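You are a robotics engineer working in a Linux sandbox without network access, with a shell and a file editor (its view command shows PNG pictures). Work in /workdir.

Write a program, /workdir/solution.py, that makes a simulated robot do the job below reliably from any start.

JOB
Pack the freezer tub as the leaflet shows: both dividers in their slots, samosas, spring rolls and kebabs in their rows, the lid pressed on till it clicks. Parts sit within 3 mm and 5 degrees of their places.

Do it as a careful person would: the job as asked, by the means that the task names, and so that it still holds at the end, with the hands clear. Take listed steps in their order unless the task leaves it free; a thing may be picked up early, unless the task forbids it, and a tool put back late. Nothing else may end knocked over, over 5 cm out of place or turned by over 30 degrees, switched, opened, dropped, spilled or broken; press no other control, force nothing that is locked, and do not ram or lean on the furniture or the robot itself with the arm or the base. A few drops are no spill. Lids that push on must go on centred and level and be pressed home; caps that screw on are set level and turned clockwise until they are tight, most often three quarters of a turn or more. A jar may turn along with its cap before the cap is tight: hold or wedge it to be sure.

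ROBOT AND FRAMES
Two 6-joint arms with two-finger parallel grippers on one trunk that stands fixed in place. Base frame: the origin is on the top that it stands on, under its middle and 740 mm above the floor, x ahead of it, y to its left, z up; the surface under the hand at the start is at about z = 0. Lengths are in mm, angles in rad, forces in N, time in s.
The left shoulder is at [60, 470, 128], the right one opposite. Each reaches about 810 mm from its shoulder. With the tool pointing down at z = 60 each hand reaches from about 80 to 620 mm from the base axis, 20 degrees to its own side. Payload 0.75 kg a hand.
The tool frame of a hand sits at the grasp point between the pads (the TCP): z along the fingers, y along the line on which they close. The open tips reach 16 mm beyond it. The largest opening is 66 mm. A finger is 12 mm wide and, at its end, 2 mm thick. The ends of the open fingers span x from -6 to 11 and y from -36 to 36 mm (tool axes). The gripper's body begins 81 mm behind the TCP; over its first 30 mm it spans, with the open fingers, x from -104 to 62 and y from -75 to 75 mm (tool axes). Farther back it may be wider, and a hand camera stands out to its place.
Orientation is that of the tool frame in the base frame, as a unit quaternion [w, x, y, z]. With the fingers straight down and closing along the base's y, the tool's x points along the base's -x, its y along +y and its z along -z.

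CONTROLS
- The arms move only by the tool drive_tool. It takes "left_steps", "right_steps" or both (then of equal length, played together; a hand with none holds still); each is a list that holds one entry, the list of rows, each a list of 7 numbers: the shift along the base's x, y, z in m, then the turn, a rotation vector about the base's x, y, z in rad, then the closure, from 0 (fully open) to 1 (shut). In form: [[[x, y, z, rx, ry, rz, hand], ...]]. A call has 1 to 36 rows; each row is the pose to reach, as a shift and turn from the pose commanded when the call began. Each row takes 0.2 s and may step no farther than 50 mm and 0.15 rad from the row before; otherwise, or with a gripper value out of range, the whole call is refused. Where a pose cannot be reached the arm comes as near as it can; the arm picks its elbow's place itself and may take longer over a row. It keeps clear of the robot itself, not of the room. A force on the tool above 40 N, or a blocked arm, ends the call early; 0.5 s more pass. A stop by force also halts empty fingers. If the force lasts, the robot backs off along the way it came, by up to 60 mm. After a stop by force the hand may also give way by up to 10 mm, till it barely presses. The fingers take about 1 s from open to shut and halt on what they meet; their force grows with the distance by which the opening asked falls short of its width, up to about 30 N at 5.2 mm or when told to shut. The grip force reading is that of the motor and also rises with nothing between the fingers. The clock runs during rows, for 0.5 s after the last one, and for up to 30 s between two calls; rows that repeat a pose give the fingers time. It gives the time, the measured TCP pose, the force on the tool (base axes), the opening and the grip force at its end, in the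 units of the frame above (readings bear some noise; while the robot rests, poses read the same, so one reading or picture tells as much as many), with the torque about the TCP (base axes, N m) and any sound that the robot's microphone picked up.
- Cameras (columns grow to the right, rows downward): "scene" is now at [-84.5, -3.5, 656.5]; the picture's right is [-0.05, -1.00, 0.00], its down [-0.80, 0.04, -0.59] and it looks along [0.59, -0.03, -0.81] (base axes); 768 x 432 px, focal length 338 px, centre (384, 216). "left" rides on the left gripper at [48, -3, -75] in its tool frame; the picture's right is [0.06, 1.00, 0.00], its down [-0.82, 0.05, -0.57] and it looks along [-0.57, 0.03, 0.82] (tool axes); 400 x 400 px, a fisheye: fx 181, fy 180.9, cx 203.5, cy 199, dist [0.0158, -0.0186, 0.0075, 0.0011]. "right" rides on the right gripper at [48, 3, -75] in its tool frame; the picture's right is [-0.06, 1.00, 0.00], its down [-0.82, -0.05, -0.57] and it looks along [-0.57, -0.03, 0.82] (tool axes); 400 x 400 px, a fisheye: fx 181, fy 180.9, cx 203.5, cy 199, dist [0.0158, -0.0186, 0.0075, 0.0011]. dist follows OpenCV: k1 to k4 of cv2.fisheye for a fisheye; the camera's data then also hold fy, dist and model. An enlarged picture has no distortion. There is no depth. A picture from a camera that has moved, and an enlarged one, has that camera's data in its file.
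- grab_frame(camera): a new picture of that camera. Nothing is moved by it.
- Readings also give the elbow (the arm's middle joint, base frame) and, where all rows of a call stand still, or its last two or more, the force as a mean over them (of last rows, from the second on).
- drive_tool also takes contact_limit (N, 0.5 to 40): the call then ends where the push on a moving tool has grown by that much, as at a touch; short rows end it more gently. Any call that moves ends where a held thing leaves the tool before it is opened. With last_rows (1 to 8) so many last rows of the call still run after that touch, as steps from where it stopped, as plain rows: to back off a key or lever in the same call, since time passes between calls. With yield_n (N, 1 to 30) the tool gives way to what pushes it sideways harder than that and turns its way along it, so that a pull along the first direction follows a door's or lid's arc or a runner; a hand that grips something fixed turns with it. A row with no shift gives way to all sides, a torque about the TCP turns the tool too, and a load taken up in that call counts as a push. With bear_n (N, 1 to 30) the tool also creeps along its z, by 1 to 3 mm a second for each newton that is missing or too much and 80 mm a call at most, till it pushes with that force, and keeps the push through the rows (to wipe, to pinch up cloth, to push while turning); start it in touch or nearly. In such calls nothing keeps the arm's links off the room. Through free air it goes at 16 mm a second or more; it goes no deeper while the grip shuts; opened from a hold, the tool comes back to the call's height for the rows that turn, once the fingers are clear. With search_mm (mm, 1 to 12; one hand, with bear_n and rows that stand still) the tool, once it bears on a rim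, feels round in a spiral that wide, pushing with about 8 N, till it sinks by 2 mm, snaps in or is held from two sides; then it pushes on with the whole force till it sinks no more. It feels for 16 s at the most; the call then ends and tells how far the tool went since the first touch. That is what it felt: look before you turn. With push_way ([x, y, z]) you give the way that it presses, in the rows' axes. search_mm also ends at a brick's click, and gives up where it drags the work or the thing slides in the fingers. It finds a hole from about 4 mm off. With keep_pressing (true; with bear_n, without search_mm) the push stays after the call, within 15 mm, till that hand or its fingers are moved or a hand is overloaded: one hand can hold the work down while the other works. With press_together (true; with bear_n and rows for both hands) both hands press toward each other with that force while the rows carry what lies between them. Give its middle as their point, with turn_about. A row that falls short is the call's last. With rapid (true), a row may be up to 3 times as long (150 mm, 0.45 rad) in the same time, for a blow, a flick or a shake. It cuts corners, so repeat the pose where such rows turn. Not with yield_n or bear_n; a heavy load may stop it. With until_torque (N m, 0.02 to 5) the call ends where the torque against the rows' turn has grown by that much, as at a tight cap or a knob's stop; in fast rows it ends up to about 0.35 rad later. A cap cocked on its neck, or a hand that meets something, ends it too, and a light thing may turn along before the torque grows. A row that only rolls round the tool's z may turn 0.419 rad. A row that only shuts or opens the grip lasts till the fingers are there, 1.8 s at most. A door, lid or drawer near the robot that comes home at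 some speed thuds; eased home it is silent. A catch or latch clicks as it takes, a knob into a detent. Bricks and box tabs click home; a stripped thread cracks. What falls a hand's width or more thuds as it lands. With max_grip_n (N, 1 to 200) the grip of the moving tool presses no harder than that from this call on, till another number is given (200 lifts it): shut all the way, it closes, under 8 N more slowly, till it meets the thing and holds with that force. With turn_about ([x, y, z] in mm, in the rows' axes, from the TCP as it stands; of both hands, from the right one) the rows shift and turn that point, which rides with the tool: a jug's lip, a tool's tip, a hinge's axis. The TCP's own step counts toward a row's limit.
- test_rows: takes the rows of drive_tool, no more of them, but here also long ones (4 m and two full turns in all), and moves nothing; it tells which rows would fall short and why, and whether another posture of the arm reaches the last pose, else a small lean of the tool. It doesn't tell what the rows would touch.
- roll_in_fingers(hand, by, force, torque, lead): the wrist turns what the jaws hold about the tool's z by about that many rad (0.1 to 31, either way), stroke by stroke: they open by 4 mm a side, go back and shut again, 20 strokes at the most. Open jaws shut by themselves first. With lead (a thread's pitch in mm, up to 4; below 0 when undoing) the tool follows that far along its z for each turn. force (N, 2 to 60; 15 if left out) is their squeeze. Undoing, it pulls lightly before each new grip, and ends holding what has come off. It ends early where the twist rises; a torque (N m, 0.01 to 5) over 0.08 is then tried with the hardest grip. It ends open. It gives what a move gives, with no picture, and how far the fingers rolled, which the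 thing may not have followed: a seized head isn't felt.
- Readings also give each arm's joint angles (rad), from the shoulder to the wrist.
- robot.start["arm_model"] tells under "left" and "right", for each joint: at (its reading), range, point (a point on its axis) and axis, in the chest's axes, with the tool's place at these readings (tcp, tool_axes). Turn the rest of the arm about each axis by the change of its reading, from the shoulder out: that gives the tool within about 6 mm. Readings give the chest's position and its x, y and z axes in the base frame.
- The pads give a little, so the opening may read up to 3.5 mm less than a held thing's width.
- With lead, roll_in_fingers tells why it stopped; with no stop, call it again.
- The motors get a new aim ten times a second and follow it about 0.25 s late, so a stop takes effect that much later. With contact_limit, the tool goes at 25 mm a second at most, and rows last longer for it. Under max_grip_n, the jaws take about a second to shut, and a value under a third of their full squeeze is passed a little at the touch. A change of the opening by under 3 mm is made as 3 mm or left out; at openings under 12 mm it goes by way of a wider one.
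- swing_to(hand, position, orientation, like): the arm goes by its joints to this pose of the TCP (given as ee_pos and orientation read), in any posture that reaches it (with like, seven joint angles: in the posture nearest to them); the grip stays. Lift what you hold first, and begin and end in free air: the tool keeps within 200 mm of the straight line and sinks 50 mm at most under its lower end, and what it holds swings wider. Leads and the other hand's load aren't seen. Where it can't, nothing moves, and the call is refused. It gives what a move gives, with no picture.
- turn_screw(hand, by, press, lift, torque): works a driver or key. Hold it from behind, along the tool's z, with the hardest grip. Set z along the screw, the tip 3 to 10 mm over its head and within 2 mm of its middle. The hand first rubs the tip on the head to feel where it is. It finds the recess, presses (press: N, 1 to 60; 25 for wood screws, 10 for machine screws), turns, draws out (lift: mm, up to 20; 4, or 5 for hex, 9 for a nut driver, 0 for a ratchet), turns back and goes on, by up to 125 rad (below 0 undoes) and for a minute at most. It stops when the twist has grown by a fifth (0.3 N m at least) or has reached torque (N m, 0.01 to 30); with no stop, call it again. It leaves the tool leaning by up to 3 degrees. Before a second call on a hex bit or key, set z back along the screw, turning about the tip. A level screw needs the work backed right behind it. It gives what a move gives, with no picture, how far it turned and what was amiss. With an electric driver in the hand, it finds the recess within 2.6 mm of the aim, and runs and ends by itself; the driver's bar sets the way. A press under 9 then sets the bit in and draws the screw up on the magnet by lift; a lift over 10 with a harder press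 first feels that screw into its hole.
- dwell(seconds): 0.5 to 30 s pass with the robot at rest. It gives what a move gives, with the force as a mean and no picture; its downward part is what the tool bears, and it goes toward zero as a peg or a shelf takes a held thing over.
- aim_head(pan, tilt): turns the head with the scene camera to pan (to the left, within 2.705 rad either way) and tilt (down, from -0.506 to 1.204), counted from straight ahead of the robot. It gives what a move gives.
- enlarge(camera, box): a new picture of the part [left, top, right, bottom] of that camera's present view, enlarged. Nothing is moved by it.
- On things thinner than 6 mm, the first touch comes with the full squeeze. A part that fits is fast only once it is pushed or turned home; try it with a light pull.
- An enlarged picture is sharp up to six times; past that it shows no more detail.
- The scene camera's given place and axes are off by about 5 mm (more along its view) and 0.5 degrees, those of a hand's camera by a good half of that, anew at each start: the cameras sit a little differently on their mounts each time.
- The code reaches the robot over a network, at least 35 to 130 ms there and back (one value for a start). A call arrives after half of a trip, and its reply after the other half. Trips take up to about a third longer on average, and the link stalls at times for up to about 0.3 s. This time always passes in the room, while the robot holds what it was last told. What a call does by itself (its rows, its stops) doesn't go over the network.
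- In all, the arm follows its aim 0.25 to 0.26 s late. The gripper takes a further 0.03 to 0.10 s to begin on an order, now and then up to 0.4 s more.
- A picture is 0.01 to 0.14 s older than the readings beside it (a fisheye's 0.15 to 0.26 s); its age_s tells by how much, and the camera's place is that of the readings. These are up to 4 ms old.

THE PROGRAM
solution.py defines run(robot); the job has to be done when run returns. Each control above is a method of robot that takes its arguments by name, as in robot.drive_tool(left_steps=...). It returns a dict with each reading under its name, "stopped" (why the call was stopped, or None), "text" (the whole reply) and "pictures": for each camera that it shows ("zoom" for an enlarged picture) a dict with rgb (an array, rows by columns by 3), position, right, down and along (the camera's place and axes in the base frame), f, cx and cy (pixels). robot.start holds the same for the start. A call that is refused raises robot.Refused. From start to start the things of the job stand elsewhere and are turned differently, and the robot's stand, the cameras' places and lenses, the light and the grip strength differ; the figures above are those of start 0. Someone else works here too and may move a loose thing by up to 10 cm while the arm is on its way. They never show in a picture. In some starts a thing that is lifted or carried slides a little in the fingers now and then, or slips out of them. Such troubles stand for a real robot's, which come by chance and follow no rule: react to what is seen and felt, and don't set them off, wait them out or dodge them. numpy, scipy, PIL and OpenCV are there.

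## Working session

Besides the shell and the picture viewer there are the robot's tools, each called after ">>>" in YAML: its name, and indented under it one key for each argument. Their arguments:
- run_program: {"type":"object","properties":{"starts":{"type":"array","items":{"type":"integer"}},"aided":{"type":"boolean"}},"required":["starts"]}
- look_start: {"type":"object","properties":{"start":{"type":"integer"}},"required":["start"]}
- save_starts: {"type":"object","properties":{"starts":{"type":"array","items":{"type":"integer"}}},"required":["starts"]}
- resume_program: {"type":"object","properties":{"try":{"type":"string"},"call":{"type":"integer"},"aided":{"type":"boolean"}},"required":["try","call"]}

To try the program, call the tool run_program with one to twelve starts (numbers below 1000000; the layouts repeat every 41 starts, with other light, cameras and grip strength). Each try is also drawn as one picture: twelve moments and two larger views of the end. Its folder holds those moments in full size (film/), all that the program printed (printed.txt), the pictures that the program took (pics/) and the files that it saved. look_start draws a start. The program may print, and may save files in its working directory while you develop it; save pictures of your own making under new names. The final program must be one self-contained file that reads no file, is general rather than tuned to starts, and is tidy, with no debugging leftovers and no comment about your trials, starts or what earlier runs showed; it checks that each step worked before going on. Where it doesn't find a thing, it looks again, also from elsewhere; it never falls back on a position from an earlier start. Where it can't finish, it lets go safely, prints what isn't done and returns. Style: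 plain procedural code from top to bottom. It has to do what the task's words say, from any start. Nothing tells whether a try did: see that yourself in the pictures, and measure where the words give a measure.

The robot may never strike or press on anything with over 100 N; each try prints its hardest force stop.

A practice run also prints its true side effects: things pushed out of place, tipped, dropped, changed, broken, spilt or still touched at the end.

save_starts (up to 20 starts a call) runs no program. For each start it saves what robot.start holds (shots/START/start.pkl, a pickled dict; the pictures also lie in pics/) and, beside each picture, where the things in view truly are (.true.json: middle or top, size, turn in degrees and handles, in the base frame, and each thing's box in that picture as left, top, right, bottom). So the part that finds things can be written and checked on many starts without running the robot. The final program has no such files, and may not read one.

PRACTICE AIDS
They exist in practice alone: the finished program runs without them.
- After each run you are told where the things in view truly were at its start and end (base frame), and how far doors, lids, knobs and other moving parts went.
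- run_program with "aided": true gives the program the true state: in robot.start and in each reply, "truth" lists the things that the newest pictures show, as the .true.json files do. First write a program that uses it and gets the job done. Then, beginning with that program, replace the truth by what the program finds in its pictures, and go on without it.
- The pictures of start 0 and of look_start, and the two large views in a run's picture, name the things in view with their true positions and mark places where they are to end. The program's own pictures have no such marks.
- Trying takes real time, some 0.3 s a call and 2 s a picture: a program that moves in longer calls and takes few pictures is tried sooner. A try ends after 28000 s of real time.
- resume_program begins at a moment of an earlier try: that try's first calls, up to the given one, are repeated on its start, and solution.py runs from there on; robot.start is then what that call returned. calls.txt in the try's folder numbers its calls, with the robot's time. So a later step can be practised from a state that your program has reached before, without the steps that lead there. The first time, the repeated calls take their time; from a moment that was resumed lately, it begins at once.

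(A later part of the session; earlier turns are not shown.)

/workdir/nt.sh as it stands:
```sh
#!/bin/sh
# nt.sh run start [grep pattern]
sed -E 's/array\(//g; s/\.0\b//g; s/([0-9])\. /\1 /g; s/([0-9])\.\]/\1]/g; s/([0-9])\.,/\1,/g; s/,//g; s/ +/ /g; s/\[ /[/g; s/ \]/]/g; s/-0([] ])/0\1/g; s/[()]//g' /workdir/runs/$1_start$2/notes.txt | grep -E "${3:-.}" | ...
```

>>> run_program:
  starts: [123,125,128,130,132,135,137,140]
  aided: true

```text
start 123: the program ran to its end; ended at 1592 s after 957 calls; force stops 0; side effects: none; picture: runs/035_start123/film.png
truly, at the start (base frame, mm): freezer tub middle [402.0, -8.0, 33.0], turned -90.0 degrees; teal divider middle [245.0, -8.0, 38.0], turned -90.0 degrees; teal divider middle [205.0, -8.0, 38.0], turned -90.0 degrees; samosa middle [146.0, 318.0, 11.0], turned -133.0 degrees; samosa middle [397.0, 280.0, 23.0], turned -31.0 degrees; samosa middle [534.0, 360.0, 14.0], turned 36.0 degrees; spring roll middle [435.0, 380.0, 24.0], turned -87.0 degrees; spring roll middle [355.0, 393.0, 24.0], turned -88.0 degrees; spring roll middle [153.0, 148.0, 12.0], turned -115.0 degrees; spring roll middle [306.0, 267.0, 24.0], turned -93.0 degrees; kebab middle [465.0, 187.0, 21.0], turned -90.0 degrees; kebab middle [385.0, 187.0, 21.0], turned -20.0 degrees; kebab middle [155.0, 63.0, 9.0], turned 179.0 degrees; kebab middle [237.0, 274.0, 21.0], turned -31.0 degrees; clear lid middle [378.0, -304.0, 27.0], turned 0.0 degrees; yellow napkin middle [386.0, -594.0, 18.0], its own corners [[355.0, -617.0, 1.0], [272.0, -558.0, 13.0], [461.0, -622.0, 18.0], [483.0, -660.0, 1.0]], 20% lying open
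truly, at the end (base frame, mm): freezer tub middle [404.0, -9.0, 33.0], turned -90.0 degrees; teal divider middle [404.0, -65.0, 34.0], turned -180.0 degrees; teal divider middle [404.0, 40.0, 34.0], turned 0.0 degrees; samosa middle [400.0, 88.0, 27.0], turned 30.0 degrees; samosa middle [484.0, 82.0, 27.0], turned -90.0 degrees; samosa middle [327.0, 74.0, 27.0], turned 150.0 degrees; spring roll middle [431.0, -12.0, 28.0], turned -90.0 degrees; spring roll middle [377.0, -13.0, 28.0], turned -90.0 degrees; spring roll middle [484.0, -12.0, 28.0], turned -90.0 degrees; spring roll middle [323.0, -12.0, 28.0], turned -90.0 degrees; kebab middle [378.0, -104.0, 25.0], turned 166.0 degrees; kebab middle [431.0, -104.0, 25.0], turned -34.0 degrees; kebab middle [484.0, -103.0, 25.0], turned 180.0 degrees; kebab middle [323.0, -104.0, 25.0], turned 46.0 degrees; clear lid middle [404.0, -9.0, 61.0], turned 90.0 degrees; yellow napkin middle [386.0, -594.0, 18.0], its own corners [[355.0, -617.0, 1.0], [272.0, -558.0, 13.0], [461.0, -622.0, 18.0], [483.0, -660.0, 1.0]], 20% lying open
tries 31314121111242 worst (1.8, 4) (0.0, 13)
The tub is packed and closed.
calls 958 pics 267 cpu 98

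start 125: the program ran to its end; ended at 1180 s after 686 calls; force stops 0; side effects: none; picture: runs/035_start125/film.png
truly, at the start (base frame, mm): freezer tub middle [402.0, -8.0, 33.0], turned -90.0 degrees; teal divider middle [245.0, -8.0, 38.0], turned -90.0 degrees; teal divider middle [205.0, -8.0, 38.0], turned -90.0 degrees; samosa middle [253.0, 276.0, 23.0], turned -82.0 degrees; samosa middle [366.0, 291.0, 23.0], turned 27.0 degrees; samosa middle [468.0, 317.0, 23.0], turned 77.0 degrees; spring roll middle [516.0, 419.0, 24.0], turned -102.0 degrees; spring roll middle [552.0, 287.0, 12.0], turned 107.0 degrees; spring roll middle [271.0, 386.0, 24.0], turned -88.0 degrees; spring roll middle [132.0, 306.0, 12.0], turned 61.0 degrees; kebab middle [465.0, 187.0, 21.0], turned -90.0 degrees; kebab middle [396.0, 173.0, 21.0], turned -112.0 degrees; kebab middle [116.0, 177.0, 9.0], turned 69.0 degrees; kebab middle [140.0, 22.0, 9.0], turned -119.0 degrees; clear lid middle [309.0, -293.0, 27.0], turned 180.0 degrees; yellow napkin middle [386.0, -594.0, 18.0], its own corners [[355.0, -617.0, 1.0], [272.0, -558.0, 13.0], [461.0, -622.0, 18.0], [483.0, -660.0, 1.0]], 20% lying open
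truly, at the end (base frame, mm): freezer tub middle [385.0, -32.0, 33.0], turned -90.0 degrees; teal divider middle [385.0, -88.0, 34.0], turned 180.0 degrees; teal divider middle [385.0, 16.0, 34.0], turned 0.0 degrees; samosa middle [394.0, 59.0, 27.0], turned -90.0 degrees; samosa middle [454.0, 64.0, 27.0], turned 29.0 degrees; samosa middle [311.0, 66.0, 27.0], turned 30.0 degrees; spring roll middle [465.0, -35.0, 28.0], turned 90.0 degrees; spring roll middle [411.0, -36.0, 28.0], turned 89.0 degrees; spring roll middle [358.0, -37.0, 28.0], turned -90.0 degrees; spring roll middle [304.0, -36.0, 28.0], turned -90.0 degrees; kebab middle [359.0, -127.0, 25.0], turned 150.0 degrees; kebab middle [303.0, -127.0, 25.0], turned -37.0 degrees; kebab middle [412.0, -127.0, 25.0], turned 69.0 degrees; kebab middle [464.0, -127.0, 25.0], turned -119.0 degrees; clear lid middle [385.0, -32.0, 61.0], turned -90.0 degrees; yellow napkin middle [386.0, -594.0, 18.0], its own corners [[355.0, -617.0, 1.0], [272.0, -558.0, 13.0], [461.0, -622.0, 18.0], [483.0, -660.0, 1.0]], 20% lying open
tries 21311111111122 worst (2.0, 9) (1.0, 6)
The tub is packed and closed.
calls 687 pics 202 cpu 52

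start 128: the program ran to its end; ended at 1669 s after 1087 calls; force stops 0; side effects: none; picture: runs/035_start128/film.png
truly, at the start (base frame, mm): freezer tub middle [402.0, -58.0, 33.0], turned -90.0 degrees; teal divider middle [245.0, -58.0, 38.0], turned -90.0 degrees; teal divider middle [205.0, -58.0, 38.0], turned -90.0 degrees; samosa middle [139.0, 337.0, 11.0], turned -31.0 degrees; samosa middle [538.0, 282.0, 13.0], turned 46.0 degrees; samosa middle [381.0, 238.0, 23.0], turned -61.0 degrees; spring roll middle [435.0, 330.0, 24.0], turned -87.0 degrees; spring roll middle [365.0, 330.0, 24.0], turned -94.0 degrees; spring roll middle [119.0, 160.0, 12.0], turned -155.0 degrees; spring roll middle [231.0, 370.0, 24.0], turned 81.0 degrees; kebab middle [465.0, 137.0, 21.0], turned -90.0 degrees; kebab middle [345.0, 153.0, 21.0], turned -11.0 degrees; kebab middle [233.0, 270.0, 21.0], turned 172.0 degrees; kebab middle [145.0, 22.0, 9.0], turned -31.0 degrees; clear lid middle [325.0, -396.0, 27.0], turned 10.0 degrees; yellow napkin middle [386.0, -644.0, 18.0], its own corners [[355.0, -667.0, 1.0], [272.0, -608.0, 13.0], [461.0, -672.0, 18.0], [483.0, -710.0, 1.0]], 20% lying open
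truly, at the end (base frame, mm): freezer tub middle [403.0, -63.0, 33.0], turned -91.0 degrees; teal divider middle [403.0, -14.0, 34.0], turned -1.0 degrees; teal divider middle [252.0, -33.0, 29.0], turned -91.0 degrees; samosa middle [139.0, 337.0, 11.0], turned -31.0 degrees; samosa middle [538.0, 284.0, 11.0], turned 43.0 degrees; samosa middle [381.0, 238.0, 23.0], turned -61.0 degrees; spring roll middle [435.0, 330.0, 24.0], turned -87.0 degrees; spring roll middle [365.0, 330.0, 24.0], turned -94.0 degrees; spring roll middle [119.0, 160.0, 12.0], turned -155.0 degrees; spring roll middle [231.0, 370.0, 24.0], turned 80.0 degrees; kebab middle [465.0, 137.0, 21.0], turned -90.0 degrees; kebab middle [345.0, 153.0, 21.0], turned -11.0 degrees; kebab middle [233.0, 270.0, 21.0], turned 171.0 degrees; kebab middle [145.0, 22.0, 9.0], turned -31.0 degrees; clear lid middle [325.0, -396.0, 27.0], turned 10.0 degrees; yellow napkin middle [386.0, -644.0, 18.0], its own corners [[355.0, -667.0, 1.0], [272.0, -608.0, 13.0], [461.0, -672.0, 18.0], [483.0, -710.0, 1.0]], 20% lying open
tries 318000000000000 worst (400.9, 5) (79.0, 13)
Not done: divider, samosa, samosa, samosa, spring roll, spring roll, spring roll, spring roll, kebab, kebab, kebab, kebab, lid
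calls 1088 pics 350 cpu 51

start 130: the program ran to its end; ended at 1199 s after 694 calls; force stops 0; side effects: none; picture: runs/035_start130/film.png
truly, at the start (base frame, mm): freezer tub middle [402.0, -58.0, 33.0], turned -90.0 degrees; teal divider middle [245.0, -58.0, 38.0], turned -90.0 degrees; teal divider middle [205.0, -58.0, 38.0], turned -90.0 degrees; samosa middle [293.0, 340.0, 23.0], turned -99.0 degrees; samosa middle [353.0, 223.0, 23.0], turned -102.0 degrees; samosa middle [453.0, 226.0, 23.0], turned -86.0 degrees; spring roll middle [450.0, 344.0, 24.0], turned -37.0 degrees; spring roll middle [541.0, 318.0, 19.0], turned -55.0 degrees; spring roll middle [130.0, 139.0, 12.0], turned -36.0 degrees; spring roll middle [204.0, 377.0, 24.0], turned -47.0 degrees; kebab middle [482.0, 135.0, 21.0], turned 4.0 degrees; kebab middle [409.0, 129.0, 21.0], turned -143.0 degrees; kebab middle [232.0, 163.0, 21.0], turned -113.0 degrees; kebab middle [120.0, 58.0, 9.0], turned -86.0 degrees; clear lid middle [316.0, -403.0, 27.0], turned -169.0 degrees; yellow napkin middle [386.0, -644.0, 18.0], its own corners [[355.0, -667.0, 1.0], [272.0, -608.0, 13.0], [461.0, -672.0, 18.0], [483.0, -710.0, 1.0]], 20% lying open
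truly, at the end (base frame, mm): freezer tub middle [401.0, -60.0, 33.0], turned -90.0 degrees; teal divider middle [401.0, -11.0, 34.0], turned -180.0 degrees; teal divider middle [401.0, -115.0, 34.0], turned -180.0 degrees; samosa middle [469.0, 37.0, 27.0], turned 28.0 degrees; samosa middle [397.0, 25.0, 27.0], turned 150.0 degrees; samosa middle [337.0, 32.0, 27.0], turned -90.0 degrees; spring roll middle [428.0, -62.0, 28.0], turned -90.0 degrees; spring roll middle [320.0, -63.0, 28.0], turned 90.0 degrees; spring roll middle [483.0, -62.0, 28.0], turned -90.0 degrees; spring roll middle [376.0, -64.0, 28.0], turned 91.0 degrees; kebab middle [320.0, -154.0, 25.0], turned 80.0 degrees; kebab middle [374.0, -153.0, 25.0], turned 66.0 degrees; kebab middle [426.0, -155.0, 25.0], turned -98.0 degrees; kebab middle [480.0, -155.0, 25.0], turned -86.0 degrees; clear lid middle [401.0, -60.0, 61.0], turned -90.0 degrees; yellow napkin middle [386.0, -644.0, 18.0], its own corners [[355.0, -667.0, 1.0], [272.0, -608.0, 13.0], [461.0, -672.0, 18.0], [483.0, -710.0, 1.0]], 20% lying open
tries 21311111211122 worst (2.1, 7) (2.0, 2)
The tub is packed and closed.
calls 695 pics 198 cpu 57

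start 132: the program ran to its end; ended at 1450 s after 859 calls; force stops 0; side effects: none; picture: runs/035_start132/film.png
truly, at the start (base frame, mm): freezer tub middle [402.0, -108.0, 33.0], turned -90.0 degrees; teal divider middle [245.0, -108.0, 38.0], turned -90.0 degrees; teal divider middle [205.0, -108.0, 38.0], turned -90.0 degrees; samosa middle [147.0, 339.0, 11.0], turned 10.0 degrees; samosa middle [369.0, 168.0, 23.0], turned -122.0 degrees; samosa middle [504.0, 174.0, 23.0], turned 28.0 degrees; spring roll middle [455.0, 264.0, 24.0], turned -6.0 degrees; spring roll middle [365.0, 280.0, 24.0], turned -94.0 degrees; spring roll middle [295.0, 280.0, 24.0], turned -88.0 degrees; spring roll middle [231.0, 154.0, 24.0], turned -18.0 degrees; kebab middle [465.0, 87.0, 21.0], turned -90.0 degrees; kebab middle [365.0, 69.0, 21.0], turned 128.0 degrees; kebab middle [270.0, 75.0, 21.0], turned -156.0 degrees; kebab middle [150.0, 115.0, 9.0], turned 65.0 degrees; clear lid middle [308.0, -435.0, 27.0], turned 109.0 degrees; yellow napkin middle [386.0, -694.0, 18.0], its own corners [[355.0, -717.0, 1.0], [272.0, -658.0, 13.0], [461.0, -722.0, 18.0], [483.0, -760.0, 1.0]], 20% lying open
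truly, at the end (base frame, mm): freezer tub middle [403.0, -107.0, 33.0], turned -90.0 degrees; teal divider middle [404.0, -58.0, 34.0], turned 180.0 degrees; teal divider middle [404.0, -163.0, 34.0], turned 180.0 degrees; samosa middle [327.0, -24.0, 27.0], turned 150.0 degrees; samosa middle [412.0, -16.0, 27.0], turned -90.0 degrees; samosa middle [472.0, -10.0, 27.0], turned 28.0 degrees; spring roll middle [431.0, -110.0, 28.0], turned -89.0 degrees; spring roll middle [323.0, -111.0, 28.0], turned -90.0 degrees; spring roll middle [376.0, -109.0, 28.0], turned -89.0 degrees; spring roll middle [484.0, -110.0, 28.0], turned 90.0 degrees; kebab middle [322.0, -202.0, 25.0], turned 43.0 degrees; kebab middle [375.0, -203.0, 25.0], turned 143.0 degrees; kebab middle [484.0, -202.0, 25.0], turned 138.0 degrees; kebab middle [430.0, -202.0, 25.0], turned 65.0 degrees; clear lid middle [403.0, -107.0, 61.0], turned -90.0 degrees; yellow napkin middle [386.0, -694.0, 18.0], its own corners [[355.0, -717.0, 1.0], [272.0, -658.0, 13.0], [461.0, -722.0, 18.0], [483.0, -760.0, 1.0]], 20% lying open
tries 21422311211132 worst (1.6, 11) (2.0, 2)
The tub is packed and closed.
calls 860 pics 241 cpu 75

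start 135: the program ran to its end; ended at 1444 s after 863 calls; force stops 0; side effects: none; picture: runs/035_start135/film.png
truly, at the start (base frame, mm): freezer tub middle [402.0, -8.0, 33.0], turned -90.0 degrees; teal divider middle [245.0, -8.0, 38.0], turned -90.0 degrees; teal divider middle [205.0, -8.0, 38.0], turned -90.0 degrees; samosa middle [107.0, 211.0, 11.0], turned -3.0 degrees; samosa middle [353.0, 273.0, 23.0], turned -102.0 degrees; samosa middle [453.0, 276.0, 23.0], turned -86.0 degrees; spring roll middle [426.0, 360.0, 24.0], turned 45.0 degrees; spring roll middle [551.0, 295.0, 12.0], turned 121.0 degrees; spring roll middle [270.0, 352.0, 24.0], turned 3.0 degrees; spring roll middle [184.0, 278.0, 24.0], turned 109.0 degrees; kebab middle [496.0, 195.0, 21.0], turned 129.0 degrees; kebab middle [385.0, 187.0, 21.0], turned -20.0 degrees; kebab middle [144.0, 134.0, 9.0], turned 77.0 degrees; kebab middle [260.0, 207.0, 21.0], turned -94.0 degrees; clear lid middle [335.0, -322.0, 27.0], turned 26.0 degrees; yellow napkin middle [386.0, -594.0, 18.0], its own corners [[355.0, -617.0, 1.0], [272.0, -558.0, 13.0], [461.0, -622.0, 18.0], [483.0, -660.0, 1.0]], 20% lying open
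truly, at the end (base frame, mm): freezer tub middle [405.0, -7.0, 33.0], turned -90.0 degrees; teal divider middle [405.0, -62.0, 34.0], turned 180.0 degrees; teal divider middle [405.0, 42.0, 34.0], turned 0.0 degrees; samosa middle [486.0, 83.0, 27.0], turned -90.0 degrees; samosa middle [401.0, 78.0, 27.0], turned 149.0 degrees; samosa middle [342.0, 85.0, 27.0], turned -90.0 degrees; spring roll middle [432.0, -9.0, 28.0], turned -90.0 degrees; spring roll middle [325.0, -10.0, 28.0], turned -90.0 degrees; spring roll middle [379.0, -10.0, 28.0], turned -91.0 degrees; spring roll middle [487.0, -11.0, 28.0], turned -90.0 degrees; kebab middle [432.0, -102.0, 25.0], turned 24.0 degrees; kebab middle [377.0, -100.0, 25.0], turned -125.0 degrees; kebab middle [485.0, -101.0, 25.0], turned 1.0 degrees; kebab middle [323.0, -101.0, 25.0], turned -20.0 degrees; clear lid middle [405.0, -7.0, 61.0], turned 90.0 degrees; yellow napkin middle [386.0, -594.0, 18.0], its own corners [[355.0, -617.0, 1.0], [272.0, -558.0, 13.0], [461.0, -622.0, 18.0], [483.0, -660.0, 1.0]], 20% lying open
tries 41211311222122 worst (2.1, 11) (1.0, 7)
The tub is packed and closed.
calls 864 pics 248 cpu 84

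start 137: the program ran to its end; ended at 1223 s after 582 calls; force stops 0; side effects: none; picture: runs/035_start137/film.png
truly, at the start (base frame, mm): freezer tub middle [402.0, -108.0, 33.0], turned -90.0 degrees; teal divider middle [245.0, -108.0, 38.0], turned -90.0 degrees; teal divider middle [205.0, -108.0, 38.0], turned -90.0 degrees; samosa middle [144.0, 284.0, 11.0], turned 29.0 degrees; samosa middle [353.0, 173.0, 23.0], turned -102.0 degrees; samosa middle [441.0, 212.0, 23.0], turned -164.0 degrees; spring roll middle [499.0, 309.0, 24.0], turned 7.0 degrees; spring roll middle [353.0, 301.0, 24.0], turned 156.0 degrees; spring roll middle [128.0, 159.0, 12.0], turned 51.0 degrees; spring roll middle [258.0, 271.0, 24.0], turned -94.0 degrees; kebab middle [444.0, 100.0, 21.0], turned -179.0 degrees; kebab middle [385.0, 87.0, 21.0], turned -20.0 degrees; kebab middle [121.0, -60.0, 9.0], turned -140.0 degrees; kebab middle [255.0, 192.0, 21.0], turned 65.0 degrees; clear lid middle [338.0, -481.0, 27.0], turned -176.0 degrees; yellow napkin middle [386.0, -694.0, 18.0], its own corners [[355.0, -717.0, 1.0], [272.0, -658.0, 13.0], [461.0, -722.0, 18.0], [483.0, -760.0, 1.0]], 20% lying open
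truly, at the end (base frame, mm): freezer tub middle [402.0, -108.0, 33.0], turned -90.0 degrees; teal divider middle [247.0, -108.0, 38.0], turned -90.0 degrees; teal divider middle [229.0, -106.0, 29.0], turned -90.0 degrees; samosa middle [144.0, 284.0, 11.0], turned 29.0 degrees; samosa middle [353.0, 173.0, 23.0], turned -102.0 degrees; samosa middle [441.0, 212.0, 23.0], turned -164.0 degrees; spring roll middle [499.0, 309.0, 24.0], turned 7.0 degrees; spring roll middle [353.0, 301.0, 24.0], turned 156.0 degrees; spring roll middle [128.0, 159.0, 12.0], turned 51.0 degrees; spring roll middle [258.0, 271.0, 24.0], turned -94.0 degrees; kebab middle [444.0, 100.0, 21.0], turned -179.0 degrees; kebab middle [385.0, 87.0, 21.0], turned -20.0 degrees; kebab middle [121.0, -60.0, 9.0], turned -140.0 degrees; kebab middle [255.0, 192.0, 21.0], turned 65.0 degrees; clear lid middle [338.0, -481.0, 27.0], turned -176.0 degrees; yellow napkin middle [386.0, -694.0, 18.0], its own corners [[355.0, -717.0, 1.0], [272.0, -658.0, 13.0], [461.0, -722.0, 18.0], [483.0, -760.0, 1.0]], 20% lying open
tries 180000000000000 worst (420.8, 5) (90.0, 1)
Not done: divider, divider, samosa, samosa, samosa, spring roll, spring roll, spring roll, spring roll, kebab, kebab, kebab, kebab, lid
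calls 583 pics 247 cpu 343

start 140: the program ran to its end; ended at 1476 s after 865 calls; force stops 0; side effects: none; picture: runs/035_start140/film.png
truly, at the start (base frame, mm): freezer tub middle [402.0, -8.0, 33.0], turned -90.0 degrees; teal divider middle [245.0, -8.0, 38.0], turned -90.0 degrees; teal divider middle [205.0, -8.0, 38.0], turned -90.0 degrees; samosa middle [153.0, 279.0, 11.0], turned -83.0 degrees; samosa middle [353.0, 273.0, 23.0], turned -102.0 degrees; samosa middle [453.0, 276.0, 23.0], turned -86.0 degrees; spring roll middle [497.0, 395.0, 24.0], turned 1.0 degrees; spring roll middle [381.0, 376.0, 24.0], turned -90.0 degrees; spring roll middle [220.0, 269.0, 24.0], turned 78.0 degrees; spring roll middle [222.0, 405.0, 24.0], turned -122.0 degrees; kebab middle [451.0, 181.0, 21.0], turned 3.0 degrees; kebab middle [366.0, 190.0, 21.0], turned 132.0 degrees; kebab middle [126.0, 212.0, 9.0], turned 87.0 degrees; kebab middle [137.0, 56.0, 9.0], turned -144.0 degrees; clear lid middle [350.0, -300.0, 27.0], turned 0.0 degrees; white divider holder middle [225.0, -8.0, 22.0], turned -90.0 degrees
truly, at the end (base frame, mm): freezer tub middle [403.0, -8.0, 33.0], turned -90.0 degrees; teal divider middle [403.0, -64.0, 34.0], turned 180.0 degrees; teal divider middle [404.0, 41.0, 34.0], turned 0.0 degrees; samosa middle [327.0, 77.0, 27.0], turned 151.0 degrees; samosa middle [399.0, 77.0, 27.0], turned 150.0 degrees; samosa middle [483.0, 83.0, 27.0], turned -90.0 degrees; spring roll middle [377.0, -12.0, 28.0], turned -90.0 degrees; spring roll middle [430.0, -13.0, 28.0], turned -90.0 degrees; spring roll middle [483.0, -11.0, 28.0], turned -90.0 degrees; spring roll middle [222.0, 405.0, 24.0], turned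 -122.0 degrees; kebab middle [451.0, 181.0, 21.0], turned 3.0 degrees; kebab middle [366.0, 190.0, 21.0], turned 132.0 degrees; kebab middle [126.0, 212.0, 9.0], turned 87.0 degrees; kebab middle [137.0, 56.0, 9.0], turned -144.0 degrees; clear lid middle [350.0, -300.0, 27.0], turned 0.0 degrees; yellow napkin middle [386.0, -594.0, 18.0], its own corners [[355.0, -617.0, 1.0], [272.0, -558.0, 13.0], [461.0, -622.0, 18.0], [483.0, -660.0, 1.0]], 20% lying open
tries 213111121800000 worst (296.8, 13) (90.0, 13)
Not done: spring roll, kebab, kebab, kebab, kebab, lid
calls 866 pics 299 cpu 158
```

```bash
cd /workdir; for s in 123 125 128 130 132 135 137 140; do echo == $s; ./nt.sh 035 $s 'DROPPED|STOPPED|MOVE (0|1|13) |down 7|SOUND snap|around' 130; done
```

```text
== 123
 74 MOVE 0 divider left from [210.2 -5.3 38] cost 0.18 drop 0 lean [0 0.1] w 3
 89 DROPPED [393.1 45.1 124.9] 0
 108 MOVE 0 divider left from [379.2 45 56] cost 1.26 drop 0 lean [0 11.8] w 3
 202 MOVE 0 divider left from [417.9 43.6 54.6] cost 0.36 drop 0 lean [0 9.8] w 3
 250 MOVE 1 divider right from [249.7 -5.4 38] cost 0.01 drop 0 lean [0 0.8] w 3
 886 MOVE 13 lid right from [383.3 -301.7 12] cost 0.98 drop 0 lean [8 8.4] w 16
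 900 DROPPED [384.3 -278.1 126.1] 4.9
 919 MOVE 13 lid right from [381.7 -279 12.7] cost 0.98 drop 0 lean [8 8.1] w 16
 945 down 7 [0.6 -0.3 -0.7 -0.4 0.2 0.1] [-3.7 -3.8 7.2] [0 0 35.5 0 0] [403 -10 -90]
 949 SOUND snap
== 125
 106 MOVE 0 divider left from [206.4 2.6 38] cost 0.54 drop 0 lean [0 0] w 3
 121 DROPPED [369.7 28.6 124.7] 0
 140 MOVE 0 divider left from [354.4 29.4 56.2] cost 3.03 drop 0 lean [8 4.1] w 3
 189 MOVE 1 divider right from [248.9 1.5 38] cost 0 drop 0 lean [0 0.4] w 3
 619 MOVE 13 lid right from [312.8 -283.6 12] cost 0.51 drop 0 lean [0 0.7] w 16
 629 DROPPED [317.4 -282.6 93.5] 4.5
 648 MOVE 13 lid right from [313.7 -283.2 13.2] cost 1.65 drop 0 lean [8 8.2] w 16
 674 down 7 [0.7 -1.4 -0.3 -0.5 0.4 -0.2] [-6 -6.3 5.3] [0 1 35.5 0 0] [384 -34 -90]
 678 SOUND snap
== 128
 74 MOVE 0 divider right from [207.5 -56.1 38] cost 1.13 drop 0 lean [0 0.2] w 3
 87 DROPPED [228.4 -47.7 125] 0
 107 MOVE 0 divider right from [248.7 -56.2 38] cost 1.13 drop 0 lean [0 0.4] w 3
 205 MOVE 0 divider right from [408.9 -8.1 54.5] cost 1.07 drop 0 lean [0 10.6] w 3
 255 MOVE 1 divider right from [223.2 -51.8 28.9] cost 3.55 drop None lean [75 5.9] w 36
 288 MOVE 1 divider right from [229.2 -48.3 28.1] cost 5.07 drop None lean [75 4.9] w 36
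 321 MOVE 1 divider right from [231.5 -48.5 29.5] cost 6.8 drop None lean [75 5.5] w 36
 356 MOVE 1 divider right from [234.9 -45.5 29] cost 5.54 drop None lean [75 5.1] w 36
 391 MOVE 1 divider right from [239.5 -43.7 29.7] cost 7.8 drop None lean [75 5.5] w 36
 426 MOVE 1 divider right from [243.4 -42 29.2] cost 6.07 drop None lean [75 5.2] w 36
 458 MOVE 1 divider right from [245.6 -40.8 28.6] cost 7.79 drop None lean [75 4.2] w 36
 493 MOVE 1 divider right from [249.6 -36.8 29] cost 9.04 drop None lean [75 3.5] w 36
 527 MOVE 1 divider right from [249.3 -36.6 29.4] cost 10.94 drop None lean [75 4] w 36
 563 MOVE 1 divider right from [248.5 -37.3 30.4] cost 11.83 drop None lean [75 5] w 36
 597 MOVE 1 divider right from [248.7 -37.1 30.3] cost 13.18 drop None lean [75 4.7] w 36
 633 MOVE 1 divider right from [249.4 -36.2 30.6] cost 13.26 drop None lean [75 4.6] w 36
 668 MOVE 1 divider right from [249.4 -36.3 30.7] cost 14.09 drop None lean [75 4.7] w 36
 704 MOVE 1 divider right from [249.4 -36.3 30.9] cost 15.52 drop None lean [75 5.2] w 36
 740 MOVE 1 divider right from [250.8 -33 30] cost 17.57 drop None lean [75 4.8] w 36
 776 MOVE 1 divider right from [250.3 -32.9 30.2] cost 16.77 drop None lean [75 4.6] w 36
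 811 MOVE 1 divider right from [250.9 -33.2 29.8] cost 19.01 drop None lean [75.1 12.4] w 36
 846 MOVE 1 divider right from [250.4 -33 30.3] cost 18.79 drop None lean [75 4.6] w 36
 881 MOVE 1 divider right from [250.3 -33.3 30.8] cost 20.51 drop None lean [75 5.2] w 36
 913 MOVE 1 divider right from [252.2 -32.3 29.8] cost 21.54 drop None lean [75 4.4] w 36
 948 MOVE 1 divider right from [251.8 -32 30.5] cost 22.27 drop None lean [75.1 13] w 36
 982 MOVE 1 divider right from [251.9 -32 30.5] cost 23.1 drop None lean [75.1 12.5] w 36
1016 MOVE 1 divider right from [251.7 -32 30.6] cost 24.08 drop None lean [75 5.1] w 36
1052 MOVE 1 divider right from [251.9 -31.5 30.8] cost 25.41 drop None lean [75.1 12.4] w 36
== 130
 74 MOVE 0 divider right from [208.2 -66.2 38] cost 2.87 drop 0 lean [8 8] w 3
 88 DROPPED [209.5 -67.5 118.5] 0
 107 MOVE 0 divider right from [250.3 -66.8 38] cost 2.87 drop 0 lean [8 7.9] w 3
 149 MOVE 1 divider right from [209.1 -68.7 38.4] cost 1.02 drop 0 lean [0 2] w 3
 628 MOVE 13 lid right from [318.2 -412.5 12] cost 0.01 drop 0 lean [0 0.5] w 16
 642 DROPPED [322 -411.9 87] 3
 658 MOVE 13 lid right from [317.4 -413.2 12.6] cost 1.65 drop 0 lean [8 8.1] w 16
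 682 down 7 [-0.2 -0.2 -0.8 -0.2 0.1 0.2] [-0.9 -2.5 11.4] [0 1 35.5 0 0] [400 -61 -90]
 686 SOUND snap
== 132
 74 MOVE 0 divider right from [208.4 -113 38] cost 0 drop 0 lean [0 0.1] w 3
 86 DROPPED [209.8 -109.7 98.5] 0
 105 MOVE 0 divider right from [251.1 -113.6 38] cost 0 drop 0 lean [0 0.4] w 3
 149 MOVE 1 divider right from [209.8 -113.2 39.1] cost 3.01 drop 0 lean [0 1.4] w 3
 207 STOPPED stopped in row 8 left hand: the held thing left the tool; the commanded pose is now the measured one
 793 MOVE 13 lid right from [308.2 -441.2 12] cost 0.01 drop 0 lean [0 0.6] w 16
 808 DROPPED [315.8 -428.1 124.3] 4.7
 824 MOVE 13 lid right from [313.5 -427.2 12.8] cost 0.01 drop 0 lean [0 0.5] w 16
 848 down 7 [0.4 -1 -0.9 -0.6 0.5 0.1] [-3 -3.1 9.2] [1 0 35.5 0 0] [402 -108 -90]
 851 SOUND snap
== 135
 74 MOVE 0 divider left from [209.5 -4.9 38] cost 0.02 drop 0 lean [0 0.1] w 3
 101 MOVE 0 divider left from [250.8 -5.1 38] cost 0.03 drop 0 lean [0 0.4] w 3
 129 MOVE 0 divider left from [208.7 -5 40.2] cost 3.05 drop 0 lean [0 2.9] w 3
 144 DROPPED [286.6 15.5 125.6] 0
 163 MOVE 0 divider left from [322.3 42.1 43.7] cost 1.35 drop None lean [90 20.7] w 36
 190 MOVE 0 divider left from [297.5 2 173.2] cost 0.49 drop 0 lean [0 45.2] w 3
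 243 MOVE 1 divider right from [248.7 -5.2 40.9] cost 0.53 drop 0 lean [0 3] w 3
 791 MOVE 13 lid right from [339.6 -319.7 12] cost 1.04 drop 0 lean [8 9.1] w 16
 802 DROPPED [400.7 -44.8 126] 4.5
 825 MOVE 13 lid right from [401.7 -47.8 55.3] cost 1.03 drop 0 lean [8 8.4] w 16
 851 down 7 [0 0.4 -1.2 0 0.4 0.1] [-3.9 -4.2 9] [0 0 35.5 0 0] [404 -8 -90]
 855 SOUND snap
== 137
 75 MOVE 0 divider right from [212 -105.3 38] cost 0 drop 0 lean [0 0] w 3
 89 DROPPED [229.4 -100 124.8] 0
 108 MOVE 0 divider right from [235.1 -104.1 28.9] cost 12.18 drop None lean [90 25.6] w 36
 131 MOVE 0 divider right from [235.1 -104.1 28.7] cost 13.11 drop None lean [90 25.8] w 36
 154 MOVE 0 divider right from [235.1 -104 28.4] cost 19.6 drop None lean [90 26.3] w 36
 177 MOVE 0 divider right from [234.9 -104.2 28.8] cost 15.92 drop None lean [90 26.4] w 36
 200 MOVE 0 divider right from [234.9 -104.2 28.8] cost 18.77 drop None lean [90 26.2] w 36
 223 MOVE 0 divider right from [234.8 -104.2 28.8] cost 21.17 drop None lean [90 26.8] w 36
 246 MOVE 0 divider right from [234.8 -104.1 28.9] cost 25.39 drop None lean [90 27.4] w 36
 269 MOVE 0 divider right from [234.9 -104 28.8] cost 23.45 drop None lean [90 26.3] w 36
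 301 MOVE 0 divider right from [235.3 -104.1 29.1] cost 17.68 drop None lean [90 25.3] w 36
 324 MOVE 0 divider right from [235.7 -103.9 29] cost 22.05 drop None lean [90 26.1] w 36
 347 MOVE 0 divider right from [235.5 -104 28.9] cost 28.04 drop None lean [90 26.6] w 36
 370 MOVE 0 divider none
 390 MOVE 0 divider right from [235.8 -104.2 28.6] cost 31.22 drop None lean [90 26.2] w 36
 413 MOVE 0 divider right from [235.8 -104.1 28.9] cost 29.53 drop None lean [90 26] w 36
 436 MOVE 0 divider right from [235.7 -104.1 28.6] cost 35.6 drop None lean [90 26.5] w 36
 459 MOVE 0 divider right from [235.7 -103.9 28.9] cost 29.36 drop None lean [90 25.8] w 36
 482 MOVE 0 divider right from [235.7 -104.1 29] cost 32.67 drop None lean [90 26] w 36
 505 MOVE 0 divider right from [235.9 -103.9 29] cost 30.86 drop None lean [90 25.9] w 36
 528 MOVE 0 divider none
 562 around 0.58 [252.9 -105.1 37.4]
== 140
 74 MOVE 0 divider left from [206.2 -5.4 38] cost 0.15 drop 0 lean [0 0] w 3
 89 DROPPED [371.7 40.7 126.1] 0
 108 MOVE 0 divider left from [384.5 42.5 55.4] cost 2.87 drop 0 lean [8 3.2] w 3
 170 MOVE 1 divider right from [247.5 -5.4 38] cost 0 drop 0 lean [0 0.4] w 3
 496 around 0.49 [463.4 -561 14.6]
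 548 around 0.52 [307.8 -558.5 9.2]
 598 around 0.52 [307.9 -558.3 9.2]
 648 around 0.48 [463 -560.3 15.4]
 700 around 0.52 [308 -558.3 9.1]
 750 around 0.54 [307.9 -558.3 9.1]
 800 around 0.52 [307.8 -557.9 9.6]
 850 around 0.85 [209.2 388.8 31]
```

```bash
cd /workdir; ./nt.sh 035 140 . 170 | tail -52; cat src/g_world.py
```

```text
 391 held 1 [0.5 0 0 -0.1 0 0.1] 24.1
 391 tub 0.8 [0.7 -1.1 -0.3 0.1 -0.1 0.1]
 394 release [0 0.4 0.2 -0.2 0.2 0.1] tilt 0.17 [-1.1 0.7 -1]
 403 = 6 true [0 -1.5 0.5 0] 0 scene [0 -1.1 -0.4 0.2] 0.87
 403 MOVE 7 spring roll left from [499.8 400.4 23.4] cost 0.76 drop 1 lean [8 8.3] w 27
 405 seen 1 [-2.4 -1.1 3 0 0.6 -1]
 408 again 1 [0.1 -0.1 -0.5 -0.2 0.6 0.1]
 410 approach [-0.3 0.2 -0.3 -0.1 0.2 -0.1]
 411 gripped 24.1 of 26.52 2.5
 416 held 1 [0.1 0.1 0.1 -0.1 0.9 -0.2] 24.1
 416 tub 0.91 [0.6 0 0 0.1 -0.1 0]
 422 release [-1.1 0.8 0.4 0.4 0.1 -0.1] tilt 1.1 [3.9 -4.3 0.1]
 431 = 7 true [1 -1.5 0.5 0] 0 scene [1.3 -1.7 -0.4 0.1] 0.8
 431 MOVE 7 spring roll right from [378.7 -10.1 27.1] cost 0.65 drop 1 lean [0 0.1] w 27
 434 seen 1 [0 1 0.1 -0.1 -0.1 -0.1]
 438 again 1 [-0.1 0.1 0.5 -0.2 0 -0.1]
 443 approach [0.2 0.1 0.4 -0.2 -0.1 -0.1]
 444 gripped 24.1 of 26.52 2.3
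 448 held 0.84 [0 -0.2 -0.5 0 0.7 -0.2] 24.1
 448 tub 0.94 [1.1 0.1 0.5 0 0.1 -0.1]
 453 release [0 0.3 0.1 0.1 0.1 -0.1] tilt 0.91 [-0.3 -0.8 -1.2]
 462 = 7 true [1 -0.5 0.5 0] 0 scene [1.2 -1 -0.3 0.1] 0.83
 462 MOVE 8 spring roll none
 496 around 0.49 [463.4 -561 14.6]
 511 inspect 0.47 [469.8 -565.4 12.6] [145.4 23] []
 514 LACKING spring roll
 514 MOVE 8 spring roll none
 548 around 0.52 [307.8 -558.5 9.2]
 561 inspect 0.38 resting [307.4 -558.8 9.3] [-140.1 0.1] []
 564 LACKING spring roll
 564 MOVE 8 spring roll none
 598 around 0.52 [307.9 -558.3 9.2]
 611 inspect 0.39 resting [307.6 -558.8 9] [-139.8 0.1] []
 614 MOVE 8 spring roll none
 648 around 0.48 [463 -560.3 15.4]
 663 inspect 0.47 [469.6 -565.2 13.1] [145 19.8] []
 666 LACKING spring roll
 666 MOVE 8 spring roll none
 700 around 0.52 [308 -558.3 9.1]
 713 inspect 0.38 resting [307.6 -558.9 8.8] [-140.2 0.1] []
 716 LACKING spring roll
 716 MOVE 8 spring roll none
 750 around 0.54 [307.9 -558.3 9.1]
 763 inspect 0.44 [476.7 -602.7 13.9] [-125.7 11.8] []
 766 LACKING spring roll
 766 MOVE 8 spring roll none
 800 around 0.52 [307.8 -557.9 9.6]
 813 inspect 0.37 resting [307.5 -558.7 9.3] [-139.9 0.1] []
 816 LACKING spring roll
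 816 MOVE 8 spring roll none
 850 around 0.85 [209.2 388.8 31]
 862 inspect 0.97 resting [221.7 407.7 26.8] [-122.4 0] [[222 405 24] -122 0]


# ---------------------------------------------------------------- what lies on the table
# The world is a dict with the poses of the mat, the tub, the rack and the leaflet, and the list of parts.
# A part is a dict with its kind, its pose T and the share of its outline that was seen; a "known" part
# has been measured better than the scene camera can.

SURE = 0.7


def solids(world, without=None):
    """Everything but the food, as boxes."""
    boxes = TABLE_AND_ROBOT + moved_blocks(world["mat"], MAT_SLABS) + moved_blocks(world["leaflet"], LEAFLET)
    boxes += moved_blocks(world["tub"], TUB_WALLS + TUB_RAILS + TUB_BOTTOM) + (moved_blocks(world["rack"], RACK) if "rack" in world else [])
    for part in world["parts"]:
        if part is not without:
            boxes += moved_blocks(part["T"], SOLIDS.get(part["kind"], []))
    return np.array(boxes)


def near(boxes, point, distance):
    return boxes[(boxes @ np.r_[point, 1]).max(1) < distance]


def ground(boxes, spots):
    """The height of the highest upright box at each spot."""
    boxes = boxes[boxes[:, 5, 2] > 0.98]
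    values = np.c_[spots, np.zeros(len(spots)), np.ones(len(spots))] @ boxes.transpose(0, 2, 1)
    return np.where(values[..., [0, 1, 3, 4]].max(2) < 0, -values[..., 5], 0).max(0)


def at_rest(world, kind, T):
    """How a food lies at T's spot and yaw: it leans on whatever is under its side, as low as it can."""
    level = flat_pose(*T[:2, 3], 0, yaw_of(T))
    grid = np.indices((91, 91)).reshape(2, -1).T - 45
    boxes = solids(world)
    boxes = near(boxes[-boxes[:, 5, 3] < T[2, 3] + 15], np.r_[T[:2, 3], 10], 65)
    heights = ground(boxes, grid + T[:2, 3]).reshape(91, 91)
    under = apply(pose(level[:3, :3]), SURFACES[kind][SURFACES[kind][:, 2] < 3])
    best = np.zeros(2)
    for step in (0.2, 0.05, 0.015):
        tilts = best + step * np.array(list(itertools.product(range(-4, 5), repeat=2)))
        points = under @ spin(np.c_[tilts, np.zeros(len(tilts))]).transpose(0, 2, 1)
        cells = (points[..., :2].round().astype(int) + 45).clip(0, 90)
        lifts = (heights[cells[..., 0], cells[..., 1]] - points[..., 2]).max(1)
        choice = (lifts + 1.5 * norm(tilts, axis=1)).argmin()
        best = tilts[choice]
        if not best.any() and lifts[choice] < heights[45, 45] - under[:, 2].min() + 0.5:
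            break
    return nudged(level, np.r_[0, 0, lifts[choice], best, 0])


def with_walls(world, picture, without=None):
    """The picture, with the walls and the other parts among the things that hide. No edge shows on a food of the same colour."""
    walls = moved_blocks(world["tub"], TUB_WALLS + TUB_RAILS)
    nearer = pose(0.7 * np.eye(3), 0.3 * picture["eye"][:3, 3])
    for part in world["parts"]:
        if part["kind"] != "lid" and part is not without and (part["kind"] == "divider" or trusted(part)):
            alike = without and part["kind"] in FOODS and MATERIAL[part["kind"]] == MATERIAL[without["kind"]]
            walls += moved_blocks(nearer @ part["T"] if alike else part["T"], [PLANES[part["kind"]]])
    return dict(picture, blocks=picture["blocks"] + walls)


def framed(picture, kind, T):
    """How much of a part lies within the picture."""
    return in_view(picture, pixels_of(picture, apply(T, SHAPES[kind]))).mean()


def measure(world, picture, kind, T, error, without=None):
    """The part that lies within about error (mm) of T. From afar, a food with a dark underside seems to lie higher."""
    cue(picture, MATERIAL[kind])
    picture, afar = with_walls(world, picture, without), picture["range"] > 200
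    lift = 1.1 * (afar and kind in ("spring roll", "kebab"))
    resting = kind in FOODS and not (without and without.get("known"))
    for spread, reaches in ((error, [error, 0.7 * error, 0.5 * error]), (3, [4, 3, 2]), (1.5, [2, 1.5])):
        if resting:
            T = raised(at_rest(world, kind, T), lift)
            tilt, yaw = 0.01 + 0.3 * tilt_of(T), 1e-4 if kind == "kebab" else spread / 30
        elif kind in FOODS:
            tilt, yaw = 0.03, 0.05
        else:
            tilt, yaw = 0.002 if afar else 0.004 + 0.04 * min(1, tilt_of(T)), spread / 120
        height = 250 / picture["range"] + 50 * tilt if kind in FOODS or not afar else 0.01
        T, share = locate([picture], outline_of(kind), T, np.array([spread, spread, height, tilt, tilt, yaw]), reaches)
        if share < 0.15:
            break
    return {"kind": kind, "T": raised(T, -lift), "share": share * (framed(picture, kind, T) ** 2 if afar else 1)}


def offset(kind, T, place):
    """How far a pose is from a place: in mm, where an angle counts as the same share of the tolerance."""
    turn = 0 if kind == "kebab" else wrap(yaw_of(T) - yaw_of(place), 2 * np.pi / SYMMETRY[kind])
    return max(norm((T - place)[:2, 3]), abs(T[2, 3] - place[2, 3]) / 1.5, np.degrees(max(abs(turn), tilt_of(T) / 2)) * 3 / 5)


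def footprint(part):
    return apply(part["T"], SURFACES[part["kind"]][::3])[:, :2]


def trusted(part):
    return part.get("known") or part["share"] > SURE


def apart(part, other):
    """Whether the middle of one part lies clear of another, so that they are not one and the same."""
    return (PLANES[other["kind"]] @ inv(other["T"]) @ part["T"][:, 3]).max() > (4 if part.get("known") or other.get("known") else 7)


def distinct(parts):
    """The best seen parts, no two at one spot and no more of a kind than the leaflet lists."""
    kept = []
    for part in sorted(parts, key=lambda part: (not part.get("known"), -part["share"])):
        rivals = [other for other in kept if (other["kind"] in FOODS and part["kind"] in FOODS) or other["kind"] == part["kind"]]
        if part["share"] > 0.5 and lacking(kept, part["kind"]) and all(apart(part, other) for other in rivals):
            kept.append(part)
    return kept


def lacking(parts, kind):
    return [listed for listed, _ in PLACES].count(kind) - [part["kind"] for part in parts].count(kind)


def search(world, picture, kind):
    """The parts of a kind that a picture shows anywhere."""
    height, step, count = {"lid": (MAT_TOP, 2, 1), "divider": (38, 3, 4)}.get(kind, (20, 15, 7))
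    yaws = rad(np.arange(0, 360 / SYMMETRY[kind], step))
    guesses = candidates(picture, MATERIAL[kind], SHAPES[kind], height, yaws, count, hollow=kind == "lid")
    return [measure(world, picture, kind, T, 8) for T in guesses]


def fit_fallen(pictures, kind, T, tilt=1.0):
    """A part near T, from those pictures that show it from near enough; it takes two. A small tilt keeps it as level as T."""
    pictures = [picture for picture in pictures if norm((picture["eye"] - T)[:3, 3]) < 2.2 * picture["f"] and framed(picture, kind, T) > 0.2]
    if len(pictures) < 2:
        return {"kind": kind, "T": T, "share": 0}
    for spread, reaches in ((15, (16, 12, 9, 7)), (5, (6, 4, 3, 2))):
        turn = spread / (30 if kind in FOODS else 50)
        T, share = locate(pictures, outline_of(kind), T, np.array([spread, spread, spread, tilt * turn, tilt * turn, turn]), reaches)
    return {"kind": kind, "T": right_way_up(T), "share": share * (-6 < apply(T, SHAPES[kind])[:, 2].min() < 75)}


def without_parts(picture, parts, material):
    """The picture, with the cue blanked where these parts lie."""
    image = cue(picture, material).copy()
    for part in parts:
        cv2.fillConvexPoly(image, cv2.convexHull(pixels_of(picture, apply(part["T"], SHAPES[part["kind"]])).astype(np.int32)), 0)
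    return picture | {material: image}


def fallen_guesses(pictures, kind):
    """Poses from which to fit a part that may lie any way up: for a food many turns at a few spots, else the other way round."""
    if kind in FOODS:
        return [pose(turn, spot) for spot in blobs(pictures, MATERIAL[kind], 3) for turn in Rotation.random(30, 1).as_matrix()]
    rolls = [pose(spin([rad(roll), 0, 0])) for roll in ((0, 45, 90, 135) if kind == "divider" else (0,))]
    return [T @ roll for picture, roll, height in itertools.product(pictures, rolls, (15, 35, 55)) if picture["range"] > 500
            for T in candidates(picture, "teal", apply(roll, SHAPES[kind]), height, rad(np.arange(0, 180, 3)), 3, kind == "lid")]


def rests(world, part):
    """Whether a food simply lies on what is under it, as the scene camera takes it to."""
    return part["kind"] in FOODS and (np.abs(at_rest(world, part["kind"], part["T"]) - part["T"])[2] < [0.2, 0.2, 0.2, 4.5]).all()


def search_fallen(world, pictures, part):
    """The best fit for a part that may have fallen, other than the parts that are accounted for."""
    kind, material = part["kind"], MATERIAL[part["kind"]]
    pictures = [with_walls(world, picture, part) for picture in pictures if cue(picture, material).any()]
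    fits = [fit_fallen(pictures, kind, part["T"])]
    if kind in FOODS or fits[0]["share"] < 0.8:
        others = [other for other in world["parts"] if other is not part and MATERIAL[other["kind"]] == material and trusted(other)]
        fits += [fit_fallen(pictures, kind, T) for T in fallen_guesses([without_parts(picture, others, material) for picture in pictures], kind)]
        for fit in fits:
            fit["share"] *= all(norm((fit["T"] - other["T"])[:3, 3]) > (12 if kind in FOODS else 6) for other in others)
    best = max(fits, key=lambda fit: fit["share"] - 0.05 * tilt_of(fit["T"]) - 0.05 * (norm((fit["T"] - part["T"])[:3, 3]) > 25))
    level = fit_fallen(pictures, kind, at_rest(world, kind, best["T"]), 0.02) if kind in FOODS and best["share"] else best
    return level if level["share"] > best["share"] - 0.04 and rests(world, level) else best


def find_leaflet(picture, mat):
    """The leaflet's foot is a whitish band behind the mat."""
    y, z = np.meshgrid(np.arange(-500, 500, 2.0), np.arange(15, 60, 3.0))
    frame = mat @ pose(about_y(LEAFLET_LEAN), (LEAFLET_FOOT, 0, 0))
    white = sample(cue(picture, "mat"), pixels_of(picture, apply(frame, np.dstack([0 * y, y, z])))).mean(0)
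    rise, width = np.convolve(white, [1] * 8 + [-1] * 8, "same"), int(LEAFLET_WIDTH / 2)
    return frame @ flat_pose(0, y[0, (rise[8:-8 - width] - rise[8 + width:-8]).argmax() + 8] + LEAFLET_WIDTH / 2, 0)


def in_tub(world, part):
    return (np.abs(apply(inv(world["tub"]), part["T"][:3, 3])[:2]) < [TUB_X, TUB_Y]).all()


def find_tub(robot, world):
    """Look at the tub with the scene camera, and search for it if it has been moved. Returns the picture and the share seen."""
    before = world["tub"]
    picture = tub_picture(robot, world["scene"], before)
    tub, share = fit_tub(picture, before)
    if share < 0.8:
        guess = search_tub(scene_picture(robot, world["scene"], apply(before, box_points((-230, 230), (-280, 280), (0,)))))
        again = tub_picture(robot, world["scene"], guess)
        picture, tub, share = max((picture, tub, share), (again, *fit_tub(again, guess)), key=lambda sight: sight[2])
    note("  tubshare", share) if share < 0.9 else 0  #D
    if share > 0.6:
        for part in world["parts"]:
            if in_tub(world, part):
                part["T"] = tub @ inv(before) @ part["T"]
        world["tub"] = tub
    return picture, share


def identify(world, pictures):
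    """Find the parts again where they were; search for those that are not there."""
    parts, world["parts"] = world["parts"], []
    for kinds in (("divider",), ("lid",), FOODS):
        found = [part for part in parts if part["kind"] in kinds and part.get("known")]
        for part in [part for part in parts if part["kind"] in kinds and not part.get("known")]:
            picture = max(pictures, key=lambda picture: (framed(picture, part["kind"], part["T"]), picture["f"]))
            found = distinct(found + [part | measure(world, picture, part["kind"], part["T"], 4)])
        for kind, picture in itertools.product(kinds, pictures):
            if lacking(list(filter(trusted, found)), kind):
                found = distinct(found + search(world, picture, kind))
        world["parts"] += found


def survey(robot, world):
    pictures = [find_tub(robot, world)[0]] + table_pictures(robot, world["scene"])
    identify(world, pictures)
    dividers = [part["T"] for part in world["parts"] if part["kind"] == "divider"]
    if "rack" not in world and len(dividers) == 2 and 25 < norm((dividers[0] - dividers[1])[:3, 3]) < 55:
        world["rack"] = flat_pose(*np.mean(dividers, 0)[:2, 3], 0, yaw_of(dividers[0]))
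    return pictures
```

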